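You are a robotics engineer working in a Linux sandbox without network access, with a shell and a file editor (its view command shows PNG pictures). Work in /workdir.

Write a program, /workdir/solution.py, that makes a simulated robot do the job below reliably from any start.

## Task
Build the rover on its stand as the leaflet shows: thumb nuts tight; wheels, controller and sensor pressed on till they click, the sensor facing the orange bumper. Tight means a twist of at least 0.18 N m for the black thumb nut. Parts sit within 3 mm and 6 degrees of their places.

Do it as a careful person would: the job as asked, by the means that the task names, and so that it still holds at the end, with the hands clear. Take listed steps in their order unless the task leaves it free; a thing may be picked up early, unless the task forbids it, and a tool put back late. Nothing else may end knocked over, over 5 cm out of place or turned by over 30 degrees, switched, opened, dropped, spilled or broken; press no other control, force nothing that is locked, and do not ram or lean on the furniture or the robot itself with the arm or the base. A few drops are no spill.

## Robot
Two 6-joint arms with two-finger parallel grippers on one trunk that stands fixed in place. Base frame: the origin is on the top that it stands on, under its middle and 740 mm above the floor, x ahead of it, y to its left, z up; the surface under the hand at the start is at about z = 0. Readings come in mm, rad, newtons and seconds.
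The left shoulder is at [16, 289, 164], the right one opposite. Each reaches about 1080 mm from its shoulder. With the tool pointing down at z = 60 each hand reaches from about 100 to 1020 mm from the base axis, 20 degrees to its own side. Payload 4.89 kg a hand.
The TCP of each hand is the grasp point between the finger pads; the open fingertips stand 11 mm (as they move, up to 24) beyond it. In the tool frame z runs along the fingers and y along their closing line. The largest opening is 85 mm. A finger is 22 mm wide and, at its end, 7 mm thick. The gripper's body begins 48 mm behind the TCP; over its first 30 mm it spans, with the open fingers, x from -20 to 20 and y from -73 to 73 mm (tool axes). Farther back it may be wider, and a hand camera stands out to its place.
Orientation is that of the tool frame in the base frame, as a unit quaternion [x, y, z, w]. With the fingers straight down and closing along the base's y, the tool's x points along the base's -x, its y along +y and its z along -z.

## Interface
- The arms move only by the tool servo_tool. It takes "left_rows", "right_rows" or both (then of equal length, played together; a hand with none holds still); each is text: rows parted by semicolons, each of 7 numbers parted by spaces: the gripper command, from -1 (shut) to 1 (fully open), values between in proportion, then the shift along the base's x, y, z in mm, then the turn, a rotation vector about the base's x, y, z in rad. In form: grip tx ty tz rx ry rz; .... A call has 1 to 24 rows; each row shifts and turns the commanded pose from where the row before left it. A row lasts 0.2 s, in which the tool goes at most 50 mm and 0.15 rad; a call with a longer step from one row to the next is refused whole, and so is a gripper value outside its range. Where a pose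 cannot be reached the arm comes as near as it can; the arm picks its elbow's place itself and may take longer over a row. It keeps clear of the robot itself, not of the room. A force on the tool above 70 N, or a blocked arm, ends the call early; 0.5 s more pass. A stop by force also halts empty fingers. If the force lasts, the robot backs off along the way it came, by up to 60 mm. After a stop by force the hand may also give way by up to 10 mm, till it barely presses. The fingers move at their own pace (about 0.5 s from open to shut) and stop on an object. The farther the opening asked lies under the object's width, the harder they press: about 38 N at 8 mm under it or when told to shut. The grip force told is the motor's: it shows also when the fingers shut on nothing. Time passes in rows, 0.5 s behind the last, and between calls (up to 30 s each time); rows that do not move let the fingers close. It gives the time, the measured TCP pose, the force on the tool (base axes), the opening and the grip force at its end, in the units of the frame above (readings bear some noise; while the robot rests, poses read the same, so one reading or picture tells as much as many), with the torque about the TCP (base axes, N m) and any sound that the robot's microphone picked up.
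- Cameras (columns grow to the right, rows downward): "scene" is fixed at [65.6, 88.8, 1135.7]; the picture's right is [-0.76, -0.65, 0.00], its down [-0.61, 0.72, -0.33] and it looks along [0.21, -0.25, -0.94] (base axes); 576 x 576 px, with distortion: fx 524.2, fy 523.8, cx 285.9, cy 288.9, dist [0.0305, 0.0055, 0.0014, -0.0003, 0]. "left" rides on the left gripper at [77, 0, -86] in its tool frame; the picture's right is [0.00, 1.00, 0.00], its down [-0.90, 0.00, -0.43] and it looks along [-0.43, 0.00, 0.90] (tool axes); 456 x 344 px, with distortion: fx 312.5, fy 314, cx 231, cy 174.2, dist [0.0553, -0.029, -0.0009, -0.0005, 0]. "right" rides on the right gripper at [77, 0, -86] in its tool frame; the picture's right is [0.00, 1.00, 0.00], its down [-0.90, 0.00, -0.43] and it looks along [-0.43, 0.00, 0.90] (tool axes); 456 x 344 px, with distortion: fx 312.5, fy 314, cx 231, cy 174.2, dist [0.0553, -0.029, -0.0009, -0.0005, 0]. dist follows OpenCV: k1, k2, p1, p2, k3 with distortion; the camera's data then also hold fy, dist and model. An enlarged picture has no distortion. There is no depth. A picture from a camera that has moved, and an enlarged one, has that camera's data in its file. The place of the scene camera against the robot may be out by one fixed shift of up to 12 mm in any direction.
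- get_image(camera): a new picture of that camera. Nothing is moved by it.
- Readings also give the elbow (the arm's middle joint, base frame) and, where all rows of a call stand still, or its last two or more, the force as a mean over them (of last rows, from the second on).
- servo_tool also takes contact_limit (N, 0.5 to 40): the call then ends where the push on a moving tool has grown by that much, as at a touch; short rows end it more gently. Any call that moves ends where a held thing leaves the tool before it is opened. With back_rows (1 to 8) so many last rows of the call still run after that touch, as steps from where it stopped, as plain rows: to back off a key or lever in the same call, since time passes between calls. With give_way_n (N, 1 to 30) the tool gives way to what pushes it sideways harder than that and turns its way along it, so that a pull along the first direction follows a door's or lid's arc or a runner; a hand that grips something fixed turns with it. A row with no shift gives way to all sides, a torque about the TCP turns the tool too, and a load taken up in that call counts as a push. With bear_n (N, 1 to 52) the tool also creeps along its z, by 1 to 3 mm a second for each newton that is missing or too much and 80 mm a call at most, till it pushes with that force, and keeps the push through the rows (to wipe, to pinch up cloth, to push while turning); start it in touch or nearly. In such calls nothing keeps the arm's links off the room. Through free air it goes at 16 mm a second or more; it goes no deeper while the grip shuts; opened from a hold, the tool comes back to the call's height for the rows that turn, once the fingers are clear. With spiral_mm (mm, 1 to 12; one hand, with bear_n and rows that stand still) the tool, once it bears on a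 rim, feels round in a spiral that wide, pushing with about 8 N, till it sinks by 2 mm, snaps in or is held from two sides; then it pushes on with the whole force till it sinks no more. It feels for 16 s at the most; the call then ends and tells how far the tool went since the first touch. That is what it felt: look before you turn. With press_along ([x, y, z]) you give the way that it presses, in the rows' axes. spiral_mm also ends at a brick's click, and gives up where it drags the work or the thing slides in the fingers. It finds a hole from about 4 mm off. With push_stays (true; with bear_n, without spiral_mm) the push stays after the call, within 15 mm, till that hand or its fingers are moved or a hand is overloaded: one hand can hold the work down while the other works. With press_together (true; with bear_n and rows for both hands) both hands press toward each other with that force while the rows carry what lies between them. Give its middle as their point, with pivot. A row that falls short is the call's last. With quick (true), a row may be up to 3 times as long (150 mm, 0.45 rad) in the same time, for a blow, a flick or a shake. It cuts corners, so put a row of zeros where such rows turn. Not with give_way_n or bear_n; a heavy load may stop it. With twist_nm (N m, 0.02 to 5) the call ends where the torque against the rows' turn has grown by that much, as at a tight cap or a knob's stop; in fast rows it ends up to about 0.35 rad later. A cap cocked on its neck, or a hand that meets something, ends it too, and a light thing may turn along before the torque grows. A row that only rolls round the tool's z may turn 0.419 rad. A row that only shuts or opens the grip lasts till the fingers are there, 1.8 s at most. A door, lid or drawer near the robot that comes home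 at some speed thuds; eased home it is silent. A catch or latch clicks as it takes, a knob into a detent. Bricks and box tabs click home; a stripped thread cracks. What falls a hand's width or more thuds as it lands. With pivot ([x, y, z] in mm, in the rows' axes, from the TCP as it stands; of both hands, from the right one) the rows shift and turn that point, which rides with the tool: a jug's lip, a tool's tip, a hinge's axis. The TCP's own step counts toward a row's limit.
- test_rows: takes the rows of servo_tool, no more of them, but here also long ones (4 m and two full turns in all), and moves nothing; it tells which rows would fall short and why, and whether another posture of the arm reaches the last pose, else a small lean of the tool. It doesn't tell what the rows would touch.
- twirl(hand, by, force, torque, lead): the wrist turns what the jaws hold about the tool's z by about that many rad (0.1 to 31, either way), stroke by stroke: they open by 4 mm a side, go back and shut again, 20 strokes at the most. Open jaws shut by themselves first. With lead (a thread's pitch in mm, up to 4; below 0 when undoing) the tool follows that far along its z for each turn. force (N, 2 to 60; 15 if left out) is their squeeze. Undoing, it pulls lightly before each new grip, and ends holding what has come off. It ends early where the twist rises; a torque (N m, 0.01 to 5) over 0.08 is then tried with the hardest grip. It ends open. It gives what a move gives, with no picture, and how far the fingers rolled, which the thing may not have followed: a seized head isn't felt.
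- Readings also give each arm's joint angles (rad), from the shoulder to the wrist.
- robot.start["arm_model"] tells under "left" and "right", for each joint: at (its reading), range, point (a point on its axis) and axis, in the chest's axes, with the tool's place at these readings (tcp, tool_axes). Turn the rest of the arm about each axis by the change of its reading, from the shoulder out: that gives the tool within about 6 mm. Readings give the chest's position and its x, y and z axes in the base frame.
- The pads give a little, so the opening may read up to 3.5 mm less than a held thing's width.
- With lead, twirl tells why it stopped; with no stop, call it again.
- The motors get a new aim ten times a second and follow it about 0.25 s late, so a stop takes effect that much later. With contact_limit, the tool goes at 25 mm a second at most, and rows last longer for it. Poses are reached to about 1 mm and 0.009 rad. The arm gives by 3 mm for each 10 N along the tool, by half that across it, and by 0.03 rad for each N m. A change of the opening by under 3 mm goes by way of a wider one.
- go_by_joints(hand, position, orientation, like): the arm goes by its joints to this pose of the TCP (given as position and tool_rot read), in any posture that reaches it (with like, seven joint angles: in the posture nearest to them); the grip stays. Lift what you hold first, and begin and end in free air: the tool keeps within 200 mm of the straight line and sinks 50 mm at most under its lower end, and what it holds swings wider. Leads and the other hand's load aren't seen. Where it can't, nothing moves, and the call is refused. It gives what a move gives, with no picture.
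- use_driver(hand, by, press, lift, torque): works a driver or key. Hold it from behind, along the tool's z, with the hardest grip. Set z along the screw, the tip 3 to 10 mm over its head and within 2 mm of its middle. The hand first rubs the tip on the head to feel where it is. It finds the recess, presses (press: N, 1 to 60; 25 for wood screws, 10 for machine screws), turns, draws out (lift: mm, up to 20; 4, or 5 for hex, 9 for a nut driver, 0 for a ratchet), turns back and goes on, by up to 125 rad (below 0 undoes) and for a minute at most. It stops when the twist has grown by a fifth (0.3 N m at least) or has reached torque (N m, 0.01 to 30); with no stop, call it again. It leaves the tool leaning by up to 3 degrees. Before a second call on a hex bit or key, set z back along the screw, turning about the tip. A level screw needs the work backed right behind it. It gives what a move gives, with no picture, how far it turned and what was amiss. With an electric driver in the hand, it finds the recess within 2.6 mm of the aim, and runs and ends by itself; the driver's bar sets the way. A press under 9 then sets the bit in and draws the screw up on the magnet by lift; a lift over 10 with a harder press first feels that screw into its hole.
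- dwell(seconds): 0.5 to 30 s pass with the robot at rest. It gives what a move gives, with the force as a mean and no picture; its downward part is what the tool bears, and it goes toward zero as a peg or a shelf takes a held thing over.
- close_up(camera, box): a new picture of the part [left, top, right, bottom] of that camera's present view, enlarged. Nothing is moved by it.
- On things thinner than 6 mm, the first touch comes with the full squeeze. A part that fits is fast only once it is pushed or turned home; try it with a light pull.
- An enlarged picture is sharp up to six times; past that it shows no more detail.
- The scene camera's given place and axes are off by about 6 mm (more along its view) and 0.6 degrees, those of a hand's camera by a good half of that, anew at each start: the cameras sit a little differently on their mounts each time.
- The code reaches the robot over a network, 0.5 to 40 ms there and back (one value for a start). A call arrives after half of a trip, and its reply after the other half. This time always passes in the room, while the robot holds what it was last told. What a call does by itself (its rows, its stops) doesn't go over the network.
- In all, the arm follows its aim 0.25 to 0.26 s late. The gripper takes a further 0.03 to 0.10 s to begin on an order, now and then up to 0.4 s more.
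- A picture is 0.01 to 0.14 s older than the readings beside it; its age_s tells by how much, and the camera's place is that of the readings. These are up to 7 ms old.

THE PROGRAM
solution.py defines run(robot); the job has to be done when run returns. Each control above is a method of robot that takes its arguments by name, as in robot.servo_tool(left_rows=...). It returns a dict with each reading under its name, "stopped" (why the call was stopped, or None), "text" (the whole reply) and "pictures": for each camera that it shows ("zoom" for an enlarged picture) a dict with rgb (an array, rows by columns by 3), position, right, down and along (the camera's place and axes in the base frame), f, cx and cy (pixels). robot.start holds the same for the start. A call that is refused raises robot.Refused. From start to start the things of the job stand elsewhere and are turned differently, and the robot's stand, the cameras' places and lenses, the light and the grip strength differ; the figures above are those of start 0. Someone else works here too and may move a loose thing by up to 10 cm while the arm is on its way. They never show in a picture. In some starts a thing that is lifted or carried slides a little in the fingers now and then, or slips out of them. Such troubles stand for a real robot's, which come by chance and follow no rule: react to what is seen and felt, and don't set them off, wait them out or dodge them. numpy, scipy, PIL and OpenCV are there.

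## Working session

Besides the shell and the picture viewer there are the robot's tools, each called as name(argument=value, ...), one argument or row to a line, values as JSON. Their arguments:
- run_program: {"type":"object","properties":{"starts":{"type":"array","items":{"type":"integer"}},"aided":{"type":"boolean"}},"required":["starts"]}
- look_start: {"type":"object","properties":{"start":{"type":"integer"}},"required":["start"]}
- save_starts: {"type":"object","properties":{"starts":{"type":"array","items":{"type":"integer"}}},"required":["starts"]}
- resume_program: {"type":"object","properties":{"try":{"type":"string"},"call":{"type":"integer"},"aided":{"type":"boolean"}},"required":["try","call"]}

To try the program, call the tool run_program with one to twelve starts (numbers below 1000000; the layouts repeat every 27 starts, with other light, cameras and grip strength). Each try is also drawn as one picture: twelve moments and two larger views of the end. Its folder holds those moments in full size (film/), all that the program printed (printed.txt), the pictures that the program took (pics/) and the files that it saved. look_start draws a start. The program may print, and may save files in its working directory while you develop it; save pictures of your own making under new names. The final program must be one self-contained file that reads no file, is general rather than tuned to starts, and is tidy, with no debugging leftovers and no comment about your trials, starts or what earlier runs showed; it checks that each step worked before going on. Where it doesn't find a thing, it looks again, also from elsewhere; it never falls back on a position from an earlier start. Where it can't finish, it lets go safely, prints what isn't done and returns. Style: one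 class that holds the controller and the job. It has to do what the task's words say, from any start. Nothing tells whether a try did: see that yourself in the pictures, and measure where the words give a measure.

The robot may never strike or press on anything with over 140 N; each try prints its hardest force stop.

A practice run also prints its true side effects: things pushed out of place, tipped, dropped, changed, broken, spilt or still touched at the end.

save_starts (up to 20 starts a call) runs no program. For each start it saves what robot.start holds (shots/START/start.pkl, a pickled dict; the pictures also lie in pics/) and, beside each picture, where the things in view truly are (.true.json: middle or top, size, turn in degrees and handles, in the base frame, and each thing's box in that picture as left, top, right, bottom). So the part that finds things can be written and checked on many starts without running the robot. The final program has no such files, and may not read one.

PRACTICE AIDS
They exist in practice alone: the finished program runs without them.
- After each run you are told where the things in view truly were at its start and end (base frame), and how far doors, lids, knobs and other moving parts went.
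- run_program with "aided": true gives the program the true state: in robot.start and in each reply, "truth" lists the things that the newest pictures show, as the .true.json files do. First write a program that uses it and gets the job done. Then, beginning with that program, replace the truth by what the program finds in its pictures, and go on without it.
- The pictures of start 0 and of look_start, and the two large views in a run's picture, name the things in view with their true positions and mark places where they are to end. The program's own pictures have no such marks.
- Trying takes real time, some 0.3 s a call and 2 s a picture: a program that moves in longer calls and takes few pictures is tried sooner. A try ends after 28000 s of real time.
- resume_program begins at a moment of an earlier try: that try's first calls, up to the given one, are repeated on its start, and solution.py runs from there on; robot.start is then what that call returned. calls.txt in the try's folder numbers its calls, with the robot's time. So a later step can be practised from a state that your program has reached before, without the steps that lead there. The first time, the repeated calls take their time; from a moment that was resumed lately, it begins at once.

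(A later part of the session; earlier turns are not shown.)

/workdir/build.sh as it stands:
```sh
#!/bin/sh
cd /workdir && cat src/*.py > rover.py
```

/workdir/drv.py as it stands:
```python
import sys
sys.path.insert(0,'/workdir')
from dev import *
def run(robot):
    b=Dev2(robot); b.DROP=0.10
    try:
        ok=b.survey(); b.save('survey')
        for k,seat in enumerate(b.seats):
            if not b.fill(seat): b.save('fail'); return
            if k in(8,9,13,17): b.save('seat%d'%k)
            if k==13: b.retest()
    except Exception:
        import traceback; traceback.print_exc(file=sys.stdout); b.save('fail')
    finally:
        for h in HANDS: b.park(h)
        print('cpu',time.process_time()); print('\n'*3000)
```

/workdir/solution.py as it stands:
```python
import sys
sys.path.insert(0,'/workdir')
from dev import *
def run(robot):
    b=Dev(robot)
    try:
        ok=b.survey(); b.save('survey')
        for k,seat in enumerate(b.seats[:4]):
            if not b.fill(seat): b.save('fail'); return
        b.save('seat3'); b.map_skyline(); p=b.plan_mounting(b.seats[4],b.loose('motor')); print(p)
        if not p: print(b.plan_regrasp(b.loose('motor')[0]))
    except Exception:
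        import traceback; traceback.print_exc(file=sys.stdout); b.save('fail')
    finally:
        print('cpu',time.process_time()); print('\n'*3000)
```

```bash
cd /workdir && ./build.sh && grep -v retest drv.py | sed 's/b.DROP=0.10/b.DROP=0.0/' > solution.py && cat solution.py && cat dev.py && cat src/e_job.py
```

```text
import sys
sys.path.insert(0,'/workdir')
from dev import *
def run(robot):
    b=Dev2(robot); b.DROP=0.0
    try:
        ok=b.survey(); b.save('survey')
        for k,seat in enumerate(b.seats):
            if not b.fill(seat): b.save('fail'); return
            if k in(8,9,13,17): b.save('seat%d'%k)
    except Exception:
        import traceback; traceback.print_exc(file=sys.stdout); b.save('fail')
    finally:
        for h in HANDS: b.park(h)
        print('cpu',time.process_time()); print('\n'*3000)
from dv import *
from rover import *
import time, os
class Dev(RoverBuilder):
    count=0
    def log(s,*a): print('[%.0f]'%s.reading['time_s'],*a,flush=True)
    def snap(s,view,items,text):
        s.count+=1; cv2.imwrite('o%03d.jpg'%s.count,overlay(view,items,1,'%d %s'%(s.count,text))); return s.count
    def trace(s,tag,view,kind,fit,guess):
        n=s.snap(view,[(SHAPES[kind] if isinstance(kind,str) else kind,fit.pose)],tag)
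        A=view.tool[:3,:3] if tag=='grip' else np.eye(3)
        if tag=='grip': pickle.dump((view._replace(rgb=view.rgb.astype(np.float16)),kind,guess,fit),open('grip%d.pkl'%n,'wb'))
        s.log(' ',tag,'o%d'%n,'a%.2f s%.2f'%(fit.agreement,fit.shown),(fit.pose[:3,3]-guess[:3,3])@A,turn_between(guess,fit.pose)@A)
    def trace_miss(s,goal,tool): pass
    def trace_locate(s,views,kind,fit):
        n=[s.snap(v,[(SHAPES[kind],fit.pose)],'locate') for v in views]; s.log('  locate',kind,'o%d'%n[0],show(fit.pose),'up',fit.pose[2,:3],'a%.2f s%.2f %d'%fit[1:])
        pickle.dump((views,kind,fit),open('loc%d.pkl'%n[0],'wb'))
    def search(s,kind,near=None):
        s.log('SEARCH',kind,near)
        if s.reading['time_s']>3600: raise RuntimeError('too long')
        return super().search(kind,near)
    def fill(s,seat):
        r=super().fill(seat); s.log('DONE' if r else 'FAILED',seat.name); return r
    def weigh(s,hand,kind,point,floor):
        r=super().weigh(hand,kind,point,floor); s.log('  weigh',kind,point.round(),round(floor),'%.2f'%r[0]); return r
    def add_part(s,kind,fit):
        if fit.pose is not None: s.log('  found',kind,fit.pose[:3,3].round(1),round(quality(fit),2))
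        super().add_part(kind,fit)
    def calibrate(s,h):
        r=super().calibrate(h); s.log('cal',h,r,show(s.correction[h]),show(s.chassis)); return r
    def first_reachable(s,plans):
        p=super().first_reachable(plans)
        if p:
            a,b=p.part.pose@p.hold,p.target@p.hold
            s.log('PLAN',p.part.kind,p.hand,'cost %.1f'%p.cost,'from',p.part.pose[:3,3].round(),'lean %.0f %.0f roll %.0f %.0f'%(angle(a[:3,2],-Z),angle(b[:3,2],-Z),s.roll(p.hand,a),s.roll(p.hand,b)),'tcp',p.hold[:3,3].round(1),'w',p.width,p.opening,p.release)
        return p
    def trace_state(s,plan,tag): s.state(plan.hand,'%s gap %.1f'%(tag,s.gap(plan)))
    def state(s,h,tag=''):
        r=s.reading; s.log('  ',tag,carry(inverse(s.chassis),r[h+'_position']).round(1),'F',r[h+'_force'],'T',r[h+'_torque'],'o',r[h+'_opening'],r[h+'_gripper_force'])
    DROP=0.0
    def bring(s,plan,target):
        s.drop=plan if s.rng.random()<s.DROP else None
        r=super().bring(plan,target); s.drop=None; return r
    def follow(s,hand,poses,**o):
        plan=getattr(s,'drop',None)
        if plan is not None and len(poses)>8:
            s.drop=None; k=int(s.rng.integers(2,len(poses)-2)); ok=super().follow(hand,poses[:k])
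            if not ok: return False
            s.opening[hand]=min(plan.width+12,OPEN); s.log('FORCED DROP',plan.part.kind,carry(s.aim[hand],plan.grip[:3,3]).round())
            super().follow(hand,poses[k:k+2]); return False
        return super().follow(hand,poses,**o)
    def save(s,name):
        d={k:v for k,v in s.__dict__.items() if k not in('robot','drop')}; d['reading']={k:v for k,v in s.reading.items() if k not in('pictures','truth')}
        pickle.dump(d,open(name+'.pkl','wb')); s.log('SAVED',name,'call',s.robot.n)
    def load(s,f):
        s.__dict__.update(pickle.load(open(f,'rb')))
    def __init__(s,robot,state=None):
        s.robot=Counted(robot); s.rng=np.random.default_rng(int(abs(np.sum(robot.start['left_position']+robot.start['left_force']))*100))
        if state: s.load(state)
        else: RoverBuilder.__init__(s,s.robot)
class Counted:
    def __init__(s,r): s.r=r; s.n=0; s.start=r.start; s.Refused=r.Refused
    def __getattr__(s,k):
        f=getattr(s.r,k)
        def g(**a):
            s.n+=1; r=f(**a)
            if k=='test_rows' and 'fall short' in r['text']: print('   test:',[l for l in r['text'].split('\n') if 'fall short' in l][0][:200])
            elif r.get('stopped') and not ('as much as was asked' in r['stopped'] and a.get('contact_limit') not in(8,4)): print('   #%d stop:'%s.n,r['stopped'][:110])
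            if k=='servo_tool' and 'short' in r['text']: print('   #%d SHORT:'%s.n,[l for l in r['text'].split('\n') if 'short' in l][0][:200])
            snd=[l for l in r.get('text','').split('\n') if any(w in l.lower() for w in('sound','heard','click','thud'))]
            if snd: print('   #%d'%s.n,snd)
            return r
        return g
class Dev2(Dev):
    def start_nut(s,plan,seat,feel):
        if not feel and s.rng.random()<0.15:
            off=s.rng.uniform(1.8,3.2)*heading(s.rng.uniform(0,360)); s.log('FORCED OFFSET',off)
            s.move(plan.hand,shifted(s.aim[plan.hand],off))
        return super().start_nut(plan,seat,feel)
    def screw_on(s,plan,seat):
        r=super().screw_on(plan,seat)
        if r: s.__dict__.setdefault('tight',[]).append((plan.hand,plan.target@plan.hold))
        return r
    def retest(s):
        for hand,tool in s.tight[:2]:
            s.make_way(hand); s.travel(hand,backed(tool,70)); s.set_fingers(hand,40); s.move(hand,tool,6,contact_limit=8); s.settle(hand,tool,-Z,.5)
            s.take(s.robot.twirl(hand=hand,by=3,lead=1.0,torque=0.19)); s.lose_track(hand); s.log('RETEST',s.reading['fingers rolled'],s.reading['stopped'])
            s.withdraw(hand,70); s.true_pose(hand)

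    # ------------------------------------------------------------ planning

    def crowding(self, tool, width, solids, gaps):
        """A cost for how near the hand comes to things, and the widest of the finger gaps that fits."""
        if carry(tool, hand_points(width))[:, 2].min() < 1.0:
            return np.inf, 0
        for rank, gap in enumerate(gaps):
            points = carry(tool, hand_points(min(width + gap, OPEN)))
            room = min(distance_to(points, solids), 6)
            if room > (2.0 if gap != gaps[-1] else 0.9):
                return 0.7 * rank + (6 - room) ** 2 / 10 + self.intrusion(points) / 8, min(width + gap, OPEN)
        return np.inf, 0

    @staticmethod
    def falls(holds, tools):
        """How far over the mat a part must be let go to keep the fingers off it, and a cost for that."""
        falls = np.maximum(1.5 - lowest_point(holds, tools), 0)
        return falls, np.where(falls < 7, 0.5 * falls, np.inf)

    def plans(self, part, holds, targets, way, tries=16):
        """Yields ways to take a part by one of the holds to one of the targets (pose, cost), the best first.

        A plan that the caller marks as refused at its "pick" or "place" end makes similar ones dearer.
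        """
        holds = [hold for hold in holds if -(part.pose @ hold.tool)[2, 2] > 0.45]
        if not holds or not targets:
            return
        names, solids = list(HANDS), self.solids(without=part)
        tools = np.array([hold.tool for hold in holds])
        picks, places = part.pose @ tools, np.array([target for target, _ in targets]) @ tools[:, None]
        costs = np.array([self.strain(hand, picks)[:, None] + self.strain(hand, places) + 0.3 * (hand in self.parked)
                          for hand in names])
        costs += np.array([hold.cost for hold in holds])[:, None] + [cost for _, cost in targets]
        falls, fall_costs = self.falls(holds, places)
        places[..., 2, 3] += falls
        costs += fall_costs
        for hand, tool in self.failed_grips:
            costs[names.index(hand)] += 3.0 * alike(picks, tool)[:, None]
        known = {}

        def crowding(tool, width, gaps):
            key = (np.round(tool * 100).astype(int).tobytes(), gaps)
            if key not in known:
                known[key] = self.crowding(tool, width, solids, gaps)
            return known[key]

        for _ in range(tries):
            best, least = SimpleNamespace(cost=np.inf), costs.min(2)
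            for h, k in zip(*np.unravel_index(least.argsort(axis=None), least.shape)):
                if least[h, k] >= best.cost or len(known) > 8000:
                    break
                at_pick, opening = crowding(picks[k], holds[k].width, (14, 6))
                for t in costs[h, k].argsort():
                    if costs[h, k, t] + at_pick >= best.cost:
                        break
                    at_place, release = crowding(places[k, t], holds[k].width, (8, 4))
                    if costs[h, k, t] + at_pick + at_place < best.cost:
                        best = SimpleNamespace(
                            cost=costs[h, k, t] + at_pick + at_place, hand=names[h], part=part, hold=tools[k],
                            grip=inverse(tools[k]), width=holds[k].width, opening=opening, release=release,
                            target=targets[t][0], fall=falls[k, t], way=way, refused=None, begun=False)
            if best.cost == np.inf:
                return
            yield best
            ends = picks[:, None] if best.refused == "pick" else places
            bad = (part.pose if best.refused == "pick" else best.target) @ best.hold
            costs[names.index(best.hand)] += np.where(alike(ends, bad, 8, 8), np.inf, 0.3 + 4.0 * alike(ends, bad))

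    def first_reachable(self, plans):
        """The first plan that the arm can carry out, or None."""
        for plan in plans:
            hand, pick, place = plan.hand, plan.part.pose @ plan.hold, shifted(plan.target @ plan.hold, plan.fall * Z)
            self.make_way(hand)
            lookout, raised = backed(pick, LOOK_BACK), shifted(pick, 10 * Z)
            there = self.route(hand, self.aim[hand], lookout) + [pick] * 6 + [raised]
            if not self.reachable(hand, there):
                plan.refused = "pick"
            elif any(self.reachable(hand, there[::3] + route + [place] * 6 + [backed(place, 50)])
                     for route in self.carrying_routes(plan, raised, shifted(place, -15 * plan.way))):
                return plan
            else:
                plan.refused = "place"
        return None

    def carrying_routes(self, plan, start, end):
        """Yields a route over bare mat and then a direct one."""
        for direct in (False, True):
            yield self.route(plan.hand, start, end, carry(plan.grip, SKINS[plan.part.kind]), direct)

    def way_out(self, plan, tool):
        """The sideways shift that frees a held part from under an overhang, so that it can be lifted."""
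        points = np.r_[carry(plan.part.pose, SKINS[plan.part.kind]), carry(tool, hand_points(plan.width))]
        solids = self.solids(without=plan.part)
        needed = min(1.0, distance_to(points + 3 * Z, solids) - 0.3)

        def room(shift):
            stops = [shift / 2 + 3 * Z] + [shift + rise * Z for rise in range(3, 70, 6)]
            return min(distance_to(points + stop, solids) for stop in stops)

        shifts = [0 * Z] + [size * heading(a) for size in (8, 16, 28, 45) for a in range(0, 360, 45)]
        return next((shift for shift in shifts if room(shift) >= needed), 0 * Z)

    def free_spots(self, part, away_from=()):
        """A few places on the mat, with their costs, where a part can be laid down and gripped again."""
        taken = (self.clutter > 0) | ~self.ground_seen
        for other in away_from:
            taken |= length((GROUND - other.pose[:3, 3])[..., :2]) < NEIGHBOURHOOD
        taken[cells(skin(self.solids(without=part), 5))] = True
        taken |= distance(placed([box((0, 0, -PLATE_HEIGHT), (220, 190, 9))], self.chassis)[0], GROUND) < 0
        room = ndimage.distance_transform_edt(~taken) * CELL - length(SKINS[part.kind][:, :2]).max()
        reach = np.min([length(GROUND - base) for base in self.bases.values()], 0)
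        cost = (np.maximum(0, 45 - room) / 6 + np.maximum(0, 330 - reach) / 15
                + np.maximum(0, 200 - GROUND[..., 0]) / 15 + length((GROUND - part.pose[:3, 3])[..., :2]) / 400)
        cost[room < 8] = np.inf
        spots = []
        while len(spots) < 4 and np.isfinite(cost.min()):
            best = np.unravel_index(cost.argmin(), cost.shape)
            spots.append((GROUND[best], cost[best]))
            cost[length(GROUND - GROUND[best]) < 80] = np.inf
        return spots

    def plan_regrasp(self, part, away_from=()):
        """A plan that lays a part down in the open, in a pose from which it is easily brought to its seat."""
        kind, spots = part.kind, self.free_spots(part, away_from)
        if not spots:
            return None
        lying, costs = map(np.array, zip(*((shifted(resting(kind, up, yaw), spot), cost) for spot, cost in spots
                                           for up in STABLE_UPS[kind] for yaw in range(0, 360, 30))))
        costs += sum(6.0 * alike(lying, earlier) for earlier in self.laid + [part.pose])
        holds = [hold for hold in grasps(kind) if abs(hold.tool[:3, 1]).max() > 0.999]
        tools = lying @ np.array([hold.tool for hold in holds])[:, None]
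        falls, fall_costs = self.falls(holds, tools)
        strains = np.array([self.strain(hand, tools) for hand in HANDS])
        taking = np.where(falls < 0.5, strains, np.inf) + np.array([hold.cost for hold in holds])[:, None] + 4
        to_go = np.array([0.0 if self.off_upright(kind, where[2, :3]) < 1 else 40.0 for where in lying])
        for _ in range(2):
            leaving = (strains + fall_costs + costs + to_go).min(2, keepdims=True)
            to_go = np.minimum(to_go, (taking + leaving).min((0, 1)))
        targets = list(zip(lying, costs + to_go))
        return (self.first_reachable(self.plans(part, grasps(kind), targets, -Z))
                or self.first_reachable(self.plans(part, grasps(kind, spare=True), targets, -Z)))

    def off_upright(self, kind, up):
        """How far a part with this axis pointing up has to be tipped to go into the next seat of its kind."""
        seat = next(seat for seat in self.seats if seat.kind == kind and seat.part is None)
        return angle(1, max(up @ target[2, :3] for target in same_poses(kind, seat.where)))

    def loose(self, kind):
        return [part for part in self.parts if part.kind == kind and part.seat is None]

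    def begun(self, part, seat):
        """If a loose part stands in line with the seat and has entered it: its gap, and its pose when home."""
        way = self.chassis[:3, :3] @ seat.way
        homes = same_poses(seat.kind, self.chassis @ seat.where)
        home = min(homes, key=lambda each: length(turn_between(each, part.pose)))
< truncated lines 260-394 >
...withdraw(self, hand, by):
        self.move(hand, backed(self.aim[hand], by), 15)

    def release(self, plan):
        self.set_fingers(plan.hand, plan.release)
        self.held = None
        self.withdraw(plan.hand, 70)

    def settle(self, hand, goal, way, tolerance):
        """Nudges the tool till it truly stands on the line along way through the goal; gives its pose."""
        for attempt in range(4):
            tool = self.true_pose(hand)
            miss, twist = goal[:3, 3] - tool[:3, 3], turn_between(tool, goal)
            on_line = length(np.cross(miss, way)) < tolerance + 0.1 * attempt
            if attempt == 3 or length(miss) > 8 or (on_line and length(miss) < 1.2 and length(twist) < 0.3):
                return tool
            gain = 1.0 if length(miss) > 1.5 else 0.6
            self.move(hand, shifted(turned(self.aim[hand], twist * (length(twist) > 0.2)), gain * miss))
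            self.rest()

    def check_chassis(self, hand):
        """Measures the chassis anew, as it has some play on its stand."""
        view = self.picture(hand)
        if self.held is not None:
            view = view._replace(blockers=view.blockers + placed(SHAPES[self.held.kind], self.held.pose))
        shape = CHASSIS + [solid for part in self.parts if part.seat is not None
                           for solid in placed(SHAPES[part.kind], part.seat.where)]
        self.chassis = self.chassis_by_hand[hand]
        fit = fit_pose([view], shape, self.chassis, (0.3, 0.3, 0.02, 0.01, 0.01, 0.1), (2, 1.2, 0.8))
        self.trace("chassis", view, shape, fit, self.chassis)
        if fit.agreement > 0.5:
            self.chassis = turned(fit.pose, swing(fit.pose[:3, 2], Z))

    def check_grip(self, plan):
        """Measures how the part sits in the fingers, where it may have slid; tells whether that is sure."""
        kind = plan.part.kind
        view = self.among_things(self.picture(plan.hand, carry(self.aim[plan.hand] @ plan.grip, SKINS[kind]), 8))
        guess, tool_axes = view.tool @ plan.grip, view.tool[:3, :3]
        fit = fit_pose([view], SHAPES[kind], guess, (0.3, 0.4, 0.1, 0.1, 0.3, 0.3), (1.5, 1, 0.8), tool_axes)
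        for shift, turn in product((0 * Z, 3 * Z, 4 * X, -4 * X), (0, -7, 7)):
            if fit.agreement > 0.85:
                break
            start = view.tool @ pose(shift + 12 * Z, turn * Y) @ pose(-12 * Z) @ plan.grip
            rival = fit_pose([view], SHAPES[kind], start, (3, 0.4, 3, 0.2, 6, 0.3), (4, 2.5, 1.5, 1, 0.8), tool_axes)
            if rival.agreement > fit.agreement + 0.08 and rival.shown > 0.7 * fit.shown:
                fit = rival
        self.trace("grip", view, kind, fit, guess)
        if fit.agreement < 0.55 or length(turn_between(fit.pose, likeliest([view], kind, fit).pose)) > 45:
            return False
        plan.part.pose, plan.grip = fit.pose, inverse(view.tool) @ fit.pose
        return True

    def bring(self, plan, target):
        """Carries the held part to a pose; tells whether it got there."""
        hand, end = plan.hand, target @ inverse(plan.grip)
        for _ in range(2):
            route = next((route for route in self.carrying_routes(plan, self.aim[hand], end)
                          if self.reachable(hand, route)), None)
            arrived = route is not None and self.follow(hand, route)
            self.rest()
            if not self.holds(plan):
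                return False
            if arrived:
                return True
        return False

    def lay_down(self, plan, target):
        """Sets the held part down on the mat; tells whether the hand is then empty."""
        hand = plan.hand
        if not self.bring(plan, shifted(target, (14 + plan.fall) * Z)):
            return self.held is None
        sure = self.check_grip(plan)
        above = shifted(target, (6 + plan.fall) * Z) @ inverse(plan.grip)
        if self.move(hand, above, 4, contact_limit=6):
            self.move(hand, shifted(above, -7.5 * Z), 2, contact_limit=5)
        self.release(plan)
        plan.part.pose = target
        self.laid = self.laid[-3:] + [target]
        if not sure:
            self.lose(hand, plan.part, target[:3, 3])
        return True

    def put_back(self, plan):
        """Lays the held part down on the mat, so that it can be gripped anew."""
        kind, hand, now = plan.part.kind, plan.hand, self.aim[plan.hand] @ plan.grip
        up = max(STABLE_UPS[kind], key=lambda axis: axis @ now[2, :3])
        upright = turned(now, swing(now[:3, :3] @ up, Z))
        upright[:3, 3] = resting(kind, up)[:3, 3]
        targets = [(shifted(turned(upright, yaw * Z), spot), cost + abs(yaw) / 90)
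                   for spot, cost in self.free_spots(plan.part) for yaw in range(-90, 91, 45)]
        targets.sort(key=lambda each: each[1] + self.strain(hand, each[0] @ inverse(plan.grip)))
        if not any(self.lay_down(plan, target) for target, _ in targets[:8]):
            self.let_go(hand)
            self.lose(hand, plan.part, self.aim[hand][:3, 3])

    def let_go(self, hand):
        """Lowers what the hand holds till it touches something, and opens the fingers."""
        self.move(hand, shifted(self.aim[hand], -self.aim[hand][2, 3] * Z), 5, contact_limit=5)
        self.set_fingers(hand, min(self.reading[f"{hand}_opening"] + 8, OPEN))
        self.held = None
        self.withdraw(hand, 70)

    # ------------------------------------------------------------ mounting parts

    def mount(self, plan, seat):
        """Takes the held part to its seat and fastens it there; tells whether it then sits right."""
        hand = plan.hand
        if seat.kind == "nut" and not plan.begun:
            plan.target = turned(plan.target, (100 - self.roll(hand, plan.target @ plan.hold)) * Z)
        where = inverse(self.chassis) @ plan.target
        if not plan.begun and not self.bring(plan, shifted(plan.target, -(seat.entry + 10) * plan.way)):
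            self.failed_grips.append((hand, plan.part.pose @ plan.hold))
            return False
        for attempt in range(3):
            if attempt or not plan.begun:
                if not self.check_grip(plan):
                    break
                self.check_chassis(hand)
                plan.target = self.chassis @ where
                ready = shifted(plan.target, -(seat.entry + 2.5) * plan.way) @ inverse(plan.grip)
                self.move(hand, ready, 4)
                self.rest()
                self.settle(hand, ready, plan.way, 0.45)
            if not self.holds(plan):
                return False
            if seat.kind == "nut":
                if plan.begun or self.start_nut(plan, seat, attempt > 0):
                    return self.finish(plan, seat, self.screw_on(plan, seat))
            elif self.click_on(plan) if seat.kind in CLICK_FORCES else self.set_in(plan, seat):
                return self.finish(plan, seat, True)
            if not self.holds(plan):
                return False
            self.ease(plan)
            if not self.advance(plan, self.gap(plan) - seat.entry - 10, 2, contact_limit=4):
                return self.holds(plan) and self.finish(plan, seat, self.gap(plan) < 2.5)
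        return False

    def gap(self, plan):
        """How far the held part still is from its target."""
        return (plan.target @ inverse(plan.grip) - self.read_pose(plan.hand))[:3, 3] @ plan.way

    def push(self, plan):
        """The force with which the hand presses along the plan's way."""
        return -np.dot(self.reading[f"{plan.hand}_force"], plan.way)

    def advance(self, plan, by, step, **options):
        return self.move(plan.hand, shifted(self.aim[plan.hand], by * plan.way), step, **options)

    def ease(self, plan):
        """Takes the push off the part."""
        if self.push(plan) > 2.5:
            self.advance(plan, (1 - self.push(plan)) / ARM_STIFFNESS, 2)

    def feel_in(self, plan, force):
        """Lets the held part feel round for its way in."""
        self.follow(plan.hand, [self.aim[plan.hand]], bear_n=force, spiral_mm=4, press_along=list(plan.way))
        self.lose_track(plan.hand)
        self.trace_state(plan, "spiral")

    def fit_in(self, plan, beyond, force):
        """Moves the held part into its seat, feeling for the way if it lands on a rim."""
        for _ in range(2):
            if self.gap(plan) > 2.5 - beyond and not self.dropped(plan):
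                if self.advance(plan, self.gap(plan) + beyond, force / 4, contact_limit=force) or self.gap(plan) < 2.5:
                    break
        self.trace_state(plan, "in")
        if self.gap(plan) > 2.5 and not self.dropped(plan):
            self.feel_in(plan, max(force, 8))

    def set_in(self, plan, seat):
        """Sets the held part into its seat; tells whether it got well past the rim."""
        self.fit_in(plan, 3, 12)
        return self.gap(plan) < min(seat.entry / 2, 5) and not self.dropped(plan)

    def click_on(self, plan):
        """Presses the held part on, a little harder each time, till it is heard to click."""
        self.sounds = []
        self.fit_in(plan, 0, 6)
        for _ in range(14):
            if any("snap" in sound or "click" in sound for sound in self.sounds):
                return True
            if self.dropped(plan) or abs(self.gap(plan)) > 4 or self.push(plan) > CLICK_FORCES[plan.part.kind]:
                break
            self.advance(plan, 0.8, 1)
            self.trace_state(plan, "push")
        return False

    def start_nut(self, plan, seat, feel):
        """Sets the held thumb nut on its stud and gives it half a turn; tells whether it stays in line."""
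        hand, stud = plan.hand, plan.target[:3, 3]
        self.advance(plan, self.gap(plan) - seat.entry, 1.5, contact_limit=8)
        self.trace_state(plan, "touch")
        self.follow(hand, [self.aim[hand]], bear_n=5)
        if feel:
            self.feel_in(plan, 8)
            stud = carry(self.true_pose(hand), plan.grip[:3, 3])
        self.trace_state(plan, "bear")
        turns = [pose(stud, 8.4 * row * plan.way) @ pose(-stud) @ self.aim[hand] for row in range(1, 25)]
        self.follow(hand, turns, bear_n=5, twist_nm=0.15)
        self.lose_track(hand)
        miss = carry(self.true_pose(hand), plan.grip[:3, 3]) - plan.target[:3, 3]
        self.trace_state(plan, "started %s" % miss)
        return length(np.cross(miss, plan.way)) < 2.5 and not self.dropped(plan)

    def screw_on(self, plan, seat):
        """Turns a started thumb nut till it is tight; tells whether it was then far enough down."""
        hand, gap = plan.hand, np.clip(self.gap(plan), 0, seat.entry)
        self.set_fingers(hand, plan.release)
        square = turned(self.true_pose(hand), swing(self.aim[hand][:3, 2], plan.way))
        square[:3, 3] = (plan.target @ plan.hold)[:3, 3] - gap * plan.way
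        self.move(hand, square, 3)
        self.settle(hand, square, plan.way, 0.5)
        for twist in (NUT_TWISTS[0],) * 3 + (NUT_TWISTS[1],):
            self.take(self.robot.twirl(hand=hand, by=31, lead=THREAD_PITCH, torque=twist))
            self.lose_track(hand)
            gap -= THREAD_PITCH * self.reading["fingers rolled"] / (2 * np.pi)
            self.trace_state(plan, "twirl %s" % self.reading["fingers rolled"])
            if self.reading["stopped"]:
                return "torque asked" in self.reading["stopped"] and gap < 2
        return False

    def finish(self, plan, seat, fast):
        """Lets go of a part and checks by eye that it sits in its place."""
        hand, part = plan.hand, plan.part
        self.ease(plan)
        self.release(plan)
        self.set_fingers(hand, OPEN)
        where = self.chassis @ seat.where
        view = self.among_things(self.picture(hand, carry(where, SKINS[seat.kind])), part)
        fit = fit_pose([view], SHAPES[seat.kind], where, (1, 1, 0.5, 1, 1, 1))
        self.trace("seat", view, seat.kind, fit, where)
        if not fast or fit.agreement < 0.66 or length(fit.pose[:3, 3] - where[:3, 3]) > 2.5:
            self.lose(hand, part, where[:3, 3])
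            part = next((each for each in self.loose(seat.kind) if self.begun(each, seat)), None)
            if not fast or part is None or self.begun(part, seat)[0] > 2:
                return False
        part.seat, part.quality, seat.part = seat, MOUNTED, part
        return True

    def fill(self, seat):
        """Gets a part into the seat, turning it over or clearing others away if need be; tells whether that worked."""
        examined = False
        for _ in range(24):
            if not self.loose(seat.kind) and not self.search(seat.kind):
                return False
            self.find_lost()
            self.map_skyline()
            parts = ([part for part in self.loose(seat.kind) if self.begun(part, seat)]
                     or self.in_the_way(seat) or self.loose(seat.kind))
            plan = self.plan_mounting(seat, [part for part in parts if part.kind == seat.kind])
            if plan:
                if self.pick(plan) and self.mount(plan, seat):
                    return True
            else:
                plan = self.plan_clearing(sorted(parts, key=lambda part: self.off_upright(part.kind, part.pose[2, :3])))
                if plan is None and not examined:
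                    examined = True
                    for part in parts:
                        self.examine(part.kind, part.pose[:3, 3])
                    continue
                plan = plan or self.plan_clearing(self.neighbours(parts), parts)
                if plan is None:
                    return False
                if self.pick(plan):
                    self.lay_down(plan, plan.target)
            if self.held is not None:
                self.put_back(plan)
        return False

    # ------------------------------------------------------------ the job

    def build(self):
        """Does the leaflet's steps in their order, as far as they work."""
        if not self.survey():
            print("The chassis could not be found and measured.")
            return
        for seat in self.seats:
            if not self.fill(seat):
                return

    def run(self):
        """Builds the rover, takes the hands clear and reports what is left undone."""
        try:
            self.build()
        except Exception as error:
            print(f"The work was stopped by {error!r}.")
        try:
            for hand in sorted(set(HANDS) - self.parked):
                if self.held is not None and self.opening[hand] < OPEN:
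                    self.let_go(hand)
                self.park(hand)
        except self.robot.Refused as refusal:
            print(f"The hands could not be taken clear: {refusal}")
        undone = [seat.name for seat in self.seats if seat.part is None]
        print(f"Not done: {', '.join(undone)}." if undone else "The rover is built.")

    def trace(self, *a):
        pass

    trace_locate = trace_state = trace


def run(robot):
    RoverBuilder(robot).run()
```

run_program(
  starts=[17,44,43,115,118,120],
)

```text
start 17: the program ran to its end; ended at 1667 s after 1118 calls; force stops 0; side effects: none; picture: runs/031_start17/film.png
truly, at the start (base frame, mm): yellow gear motor middle [257.0, 64.0, 11.0], turned -23.0 degrees; yellow gear motor middle [74.0, 122.0, 11.0], turned 151.0 degrees; yellow gear motor middle [251.0, -196.0, 11.0], turned -3.0 degrees; yellow gear motor middle [120.0, -241.0, 11.0], turned 168.0 degrees; blue battery pack middle [373.0, 38.0, 10.0], turned -154.0 degrees; wooden deck middle [409.0, -436.0, 26.0], turned -89.0 degrees; white spacer middle [1.0, 178.0, 12.0], turned -66.0 degrees; white spacer middle [470.0, 159.0, 12.0], turned 98.0 degrees; white spacer middle [162.0, 283.0, 12.0], turned 141.0 degrees; white spacer middle [189.0, 346.0, 12.0], turned -165.0 degrees; rover wheel middle [299.0, 183.0, 34.0], turned -13.0 degrees; rover wheel middle [312.0, 242.0, 34.0], turned 167.0 degrees; rover wheel middle [171.0, -333.0, 34.0], turned 2.0 degrees; rover wheel middle [176.0, -370.0, 30.0], turned 162.0 degrees; black thumb nut middle [190.0, -147.0, 9.0], turned -91.0 degrees; black thumb nut middle [392.0, -273.0, 9.0], turned 90.0 degrees
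truly, at the end (base frame, mm): wooden deck middle [250.0, -50.0, 93.0], turned -90.0 degrees; white spacer middle [161.0, -84.0, 55.0], turned 82.0 degrees; rover wheel middle [184.0, 23.0, 54.0], turned 0.0 degrees; rover wheel middle [184.0, -123.0, 54.0], turned 0.0 degrees; rover wheel middle [315.0, -124.0, 54.0], turned -2.0 degrees; rover wheel middle [316.0, 23.0, 54.0], turned -5.0 degrees; black thumb nut middle [161.0, -16.0, 80.0], turned 167.0 degrees; black thumb nut middle [161.0, -84.0, 80.0], turned 74.0 degrees; black thumb nut middle [339.0, -84.0, 80.0], turned 97.0 degrees; black thumb nut middle [339.0, -16.0, 80.0], turned 162.0 degrees; green controller middle [286.0, -50.0, 80.0], turned 90.0 degrees; distance sensor middle [217.0, -50.0, 125.0], turned -90.0 degrees; small stock bin middle [300.0, -580.0, 35.0], turned -90.0 degrees; small stock bin middle [300.0, 480.0, 35.0], turned -90.0 degrees

start 44: the program ran to its end; ended at 1687 s after 1129 calls; force stops 0; side effects: none; picture: runs/031_start44/film.png
truly, at the start (base frame, mm): yellow gear motor middle [257.0, 64.0, 11.0], turned -23.0 degrees; yellow gear motor middle [74.0, 122.0, 11.0], turned 151.0 degrees; yellow gear motor middle [251.0, -196.0, 11.0], turned -3.0 degrees; yellow gear motor middle [120.0, -241.0, 11.0], turned 168.0 degrees; blue battery pack middle [373.0, 38.0, 10.0], turned -154.0 degrees; wooden deck middle [409.0, -436.0, 26.0], turned -89.0 degrees; white spacer middle [1.0, 178.0, 12.0], turned -66.0 degrees; white spacer middle [470.0, 159.0, 12.0], turned 98.0 degrees; white spacer middle [162.0, 283.0, 12.0], turned 141.0 degrees; white spacer middle [189.0, 346.0, 12.0], turned -165.0 degrees; rover wheel middle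 [299.0, 183.0, 34.0], turned -13.0 degrees; rover wheel middle [312.0, 242.0, 34.0], turned 167.0 degrees; rover wheel middle [171.0, -333.0, 34.0], turned 2.0 degrees; rover wheel middle [176.0, -370.0, 30.0], turned 162.0 degrees; black thumb nut middle [190.0, -147.0, 9.0], turned -91.0 degrees; black thumb nut middle [392.0, -273.0, 9.0], turned 90.0 degrees
truly, at the end (base frame, mm): wooden deck middle [250.0, -51.0, 93.0], turned -90.0 degrees; white spacer middle [161.0, -84.0, 55.0], turned 80.0 degrees; rover wheel middle [184.0, 24.0, 54.0], turned 0.0 degrees; rover wheel middle [183.0, -123.0, 54.0], turned 0.0 degrees; rover wheel middle [315.0, -124.0, 54.0], turned 0.0 degrees; rover wheel middle [316.0, 23.0, 54.0], turned -3.0 degrees; black thumb nut middle [161.0, -15.0, 80.0], turned 173.0 degrees; black thumb nut middle [160.0, -83.0, 80.0], turned 78.0 degrees; black thumb nut middle [339.0, -17.0, 80.0], turned 103.0 degrees; black thumb nut middle [338.0, -85.0, 80.0], turned -79.0 degrees; green controller middle [286.0, -51.0, 80.0], turned 90.0 degrees; distance sensor middle [218.0, -51.0, 125.0], turned -90.0 degrees; small stock bin middle [300.0, -580.0, 35.0], turned -90.0 degrees; small stock bin middle [300.0, 480.0, 35.0], turned -90.0 degrees

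start 43: the program ran to its end; ended at 1472 s after 970 calls; force stops 0; side effects: none; picture: runs/031_start43/film.png
truly, at the start (base frame, mm): yellow gear motor middle [176.0, 167.0, 11.0], turned -5.0 degrees; yellow gear motor middle [203.0, 250.0, 11.0], turned 175.0 degrees; yellow gear motor middle [93.0, -52.0, 11.0], turned 25.0 degrees; yellow gear motor middle [127.0, -126.0, 11.0], turned -180.0 degrees; blue battery pack middle [345.0, 202.0, 10.0], turned -100.0 degrees; wooden deck middle [396.0, -256.0, 26.0], turned -106.0 degrees; white spacer middle [343.0, 480.0, 12.0], turned -44.0 degrees; white spacer middle [350.0, 252.0, 12.0], turned -91.0 degrees; white spacer middle [322.0, 304.0, 12.0], turned 116.0 degrees; white spacer middle [365.0, 348.0, 12.0], turned -165.0 degrees; rover wheel middle [181.0, 324.0, 34.0], turned 5.0 degrees; rover wheel middle [181.0, -220.0, 34.0], turned 8.0 degrees; rover wheel middle [189.0, -279.0, 34.0], turned -172.0 degrees; black thumb nut middle [-30.0, -171.0, 9.0], turned 30.0 degrees; black thumb nut middle [80.0, 158.0, 9.0], turned -56.0 degrees; black thumb nut middle [376.0, 70.0, 9.0], turned 134.0 degrees
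truly, at the end (base frame, mm): wooden deck middle [251.0, 50.0, 93.0], turned -90.0 degrees; rover wheel middle [317.0, -23.0, 54.0], turned -178.0 degrees; rover wheel middle [317.0, 123.0, 54.0], turned -180.0 degrees; rover wheel middle [185.0, -24.0, 54.0], turned -1.0 degrees; rover wheel middle [184.0, 123.0, 54.0], turned -1.0 degrees; black thumb nut middle [162.0, 16.0, 80.0], turned -87.0 degrees; black thumb nut middle [161.0, 84.0, 80.0], turned -132.0 degrees; black thumb nut middle [340.0, 16.0, 80.0], turned 21.0 degrees; black thumb nut middle [339.0, 84.0, 80.0], turned 169.0 degrees; green controller middle [287.0, 50.0, 80.0], turned 90.0 degrees; distance sensor middle [219.0, 50.0, 125.0], turned -90.0 degrees; small stock bin middle [300.0, 580.0, 35.0], turned -90.0 degrees; small stock bin middle [300.0, -480.0, 35.0], turned -90.0 degrees

start 115: the program ran to its end; ended at 1559 s after 1021 calls; force stops 0; side effects: none; picture: runs/031_start115/film.png
truly, at the start (base frame, mm): yellow gear motor middle [139.0, -38.0, 11.0], turned 34.0 degrees; yellow gear motor middle [139.0, 115.0, 11.0], turned -154.0 degrees; yellow gear motor middle [213.0, -143.0, 11.0], turned 17.0 degrees; yellow gear motor middle [252.0, -262.0, 11.0], turned 176.0 degrees; blue battery pack middle [309.0, 368.0, 10.0], turned -32.0 degrees; wooden deck middle [436.0, -386.0, 26.0], turned -71.0 degrees; white spacer middle [78.0, -20.0, 12.0], turned 88.0 degrees; white spacer middle [439.0, 203.0, 12.0], turned -19.0 degrees; white spacer middle [378.0, 257.0, 12.0], turned -143.0 degrees; white spacer middle [242.0, 182.0, 12.0], turned 27.0 degrees; rover wheel middle [193.0, 274.0, 34.0], turned 16.0 degrees; rover wheel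 middle [176.0, 331.0, 34.0], turned -164.0 degrees; rover wheel middle [140.0, -256.0, 34.0], turned -1.0 degrees; rover wheel middle [140.0, -316.0, 34.0], turned 179.0 degrees; black thumb nut middle [417.0, -258.0, 9.0], turned -64.0 degrees; black thumb nut middle [377.0, -151.0, 9.0], turned 152.0 degrees
truly, at the end (base frame, mm): wooden deck middle [299.0, -50.0, 93.0], turned -90.0 degrees; rover wheel middle [234.0, 23.0, 54.0], turned 0.0 degrees; rover wheel middle [365.0, -124.0, 54.0], turned -1.0 degrees; rover wheel middle [234.0, -124.0, 54.0], turned -1.0 degrees; rover wheel middle [366.0, 23.0, 54.0], turned 0.0 degrees; black thumb nut middle [211.0, -84.0, 80.0], turned -80.0 degrees; black thumb nut middle [389.0, -16.0, 80.0], turned 13.0 degrees; black thumb nut middle [389.0, -84.0, 80.0], turned 28.0 degrees; black thumb nut middle [211.0, -16.0, 80.0], turned 15.0 degrees; green controller middle [335.0, -50.0, 80.0], turned 91.0 degrees; distance sensor middle [267.0, -50.0, 125.0], turned -89.0 degrees; small stock bin middle [350.0, -580.0, 35.0], turned -90.0 degrees; small stock bin middle [350.0, 480.0, 35.0], turned -90.0 degrees

start 118: the program ran to its end; ended at 1508 s after 1017 calls; force stops 0; side effects: none; picture: runs/031_start118/film.png
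truly, at the start (base frame, mm): yellow gear motor middle [274.0, 88.0, 11.0], turned -7.0 degrees; yellow gear motor middle [154.0, 129.0, 11.0], turned 152.0 degrees; yellow gear motor middle [318.0, -206.0, 11.0], turned -22.0 degrees; yellow gear motor middle [182.0, -164.0, 11.0], turned -176.0 degrees; blue battery pack middle [143.0, 311.0, 10.0], turned -139.0 degrees; wooden deck middle [423.0, -379.0, 26.0], turned 90.0 degrees; white spacer middle [171.0, 32.0, 12.0], turned 93.0 degrees; white spacer middle [459.0, 223.0, 12.0], turned -46.0 degrees; white spacer middle [238.0, 284.0, 12.0], turned 113.0 degrees; white spacer middle [435.0, 257.0, 12.0], turned 93.0 degrees; rover wheel middle [333.0, 189.0, 34.0], turned 13.0 degrees; rover wheel middle [319.0, 247.0, 34.0], turned -167.0 degrees; rover wheel middle [232.0, -388.0, 34.0], turned 32.0 degrees; rover wheel middle [264.0, -439.0, 34.0], turned -148.0 degrees; black thumb nut middle [231.0, -215.0, 9.0], turned 35.0 degrees; black thumb nut middle [406.0, -67.0, 9.0], turned -56.0 degrees
truly, at the end (base frame, mm): wooden deck middle [300.0, -50.0, 93.0], turned -90.0 degrees; rover wheel middle [233.0, 23.0, 54.0], turned 0.0 degrees; rover wheel middle [234.0, -123.0, 54.0], turned 0.0 degrees; rover wheel middle [365.0, 23.0, 54.0], turned 180.0 degrees; rover wheel middle [366.0, -124.0, 54.0], turned 180.0 degrees; black thumb nut middle [389.0, -16.0, 80.0], turned -171.0 degrees; black thumb nut middle [389.0, -84.0, 80.0], turned -55.0 degrees; black thumb nut middle [211.0, -84.0, 80.0], turned -102.0 degrees; black thumb nut middle [211.0, -16.0, 80.0], turned 172.0 degrees; green controller middle [336.0, -51.0, 80.0], turned 90.0 degrees; distance sensor middle [267.0,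 -50.0, 125.0], turned -90.0 degrees; small stock bin middle [350.0, -580.0, 35.0], turned -90.0 degrees; small stock bin middle [350.0, 480.0, 35.0], turned -90.0 degrees

start 120: the program ran to its end; ended at 1711 s after 1291 calls; force stops 0; side effects: none; picture: runs/031_start120/film.png
truly, at the start (base frame, mm): yellow gear motor middle [291.0, 168.0, 11.0], turned -21.0 degrees; yellow gear motor middle [200.0, 197.0, 11.0], turned 177.0 degrees; yellow gear motor middle [238.0, -40.0, 11.0], turned 5.0 degrees; yellow gear motor middle [113.0, -25.0, 11.0], turned 180.0 degrees; blue battery pack middle [127.0, 197.0, 10.0], turned -169.0 degrees; wooden deck middle [507.0, -292.0, 26.0], turned -81.0 degrees; white spacer middle [148.0, 90.0, 12.0], turned 62.0 degrees; white spacer middle [197.0, 140.0, 12.0], turned 109.0 degrees; white spacer middle [495.0, 292.0, 12.0], turned 136.0 degrees; white spacer middle [397.0, 206.0, 12.0], turned 108.0 degrees; rover wheel middle [228.0, 323.0, 34.0], turned 7.0 degrees; rover wheel middle [221.0, 382.0, 34.0], turned -173.0 degrees; rover wheel middle [311.0, -212.0, 34.0], turned -1.0 degrees; rover wheel middle [311.0, -272.0, 34.0], turned 179.0 degrees; black thumb nut middle [423.0, -77.0, 9.0], turned -112.0 degrees; black thumb nut middle [445.0, 227.0, 9.0], turned 158.0 degrees
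truly, at the end (base frame, mm): wooden deck middle [301.0, 51.0, 93.0], turned -90.0 degrees; white spacer middle [389.0, 16.0, 55.0], turned 160.0 degrees; white spacer middle [389.0, 84.0, 55.0], turned 98.0 degrees; rover wheel middle [366.0, 123.0, 54.0], turned -1.0 degrees; rover wheel middle [366.0, -23.0, 54.0], turned 2.0 degrees; rover wheel middle [234.0, -23.0, 54.0], turned 0.0 degrees; rover wheel middle [235.0, 123.0, 54.0], turned 0.0 degrees; black thumb nut middle [211.0, 16.0, 80.0], turned 172.0 degrees; black thumb nut middle [211.0, 84.0, 80.0], turned 109.0 degrees; black thumb nut middle [389.0, 16.0, 80.0], turned -87.0 degrees; black thumb nut middle [389.0, 84.0, 80.0], turned -103.0 degrees; green controller middle [337.0, 51.0, 80.0], turned -90.0 degrees; distance sensor middle [268.0, 51.0, 125.0], turned -90.0 degrees; small stock bin middle [350.0, 580.0, 35.0], turned -90.0 degrees; small stock bin middle [350.0, -480.0, 35.0], turned -90.0 degrees
```

```bash
cd /workdir && cat st.sh && ./st.sh 031
```

```text
#!/bin/sh
# st.sh batch : one line for each start
for d in runs/$1_start*; do f=$d/printed.txt; n=$(grep -c '\] DONE' $f); echo "$(basename $d) done=$n t=$(grep '^\[' $f | tail -1 | cut -d']' -f1 | tr -d '[') search=$(grep -c SEARCH $f) forced=$(grep -c FORCED $f) left=$(grep -c 'left the tool' $f) hard=$(grep -c 'passed its limit\|blocked' $f) short=$(grep -c SHORT $f) $(grep 'FAILED\|Error' $f | grep -v 'r=super' | cut -c1-80 | tr '\n' ' ')"; done
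031_start115 done=20 t=1553 search=1 forced=0 left=0 hard=0 short=1 
031_start118 done=20 t=1502 search=2 forced=0 left=2 hard=0 short=0 
031_start120 done=20 t=1706 search=4 forced=0 left=3 hard=0 short=1 
031_start17 done=20 t=1659 search=4 forced=0 left=1 hard=0 short=3 
031_start43 done=20 t=1467 search=0 forced=1 left=0 hard=0 short=0 
031_start44 done=20 t=1679 search=3 forced=0 left=0 hard=0 short=0 
```

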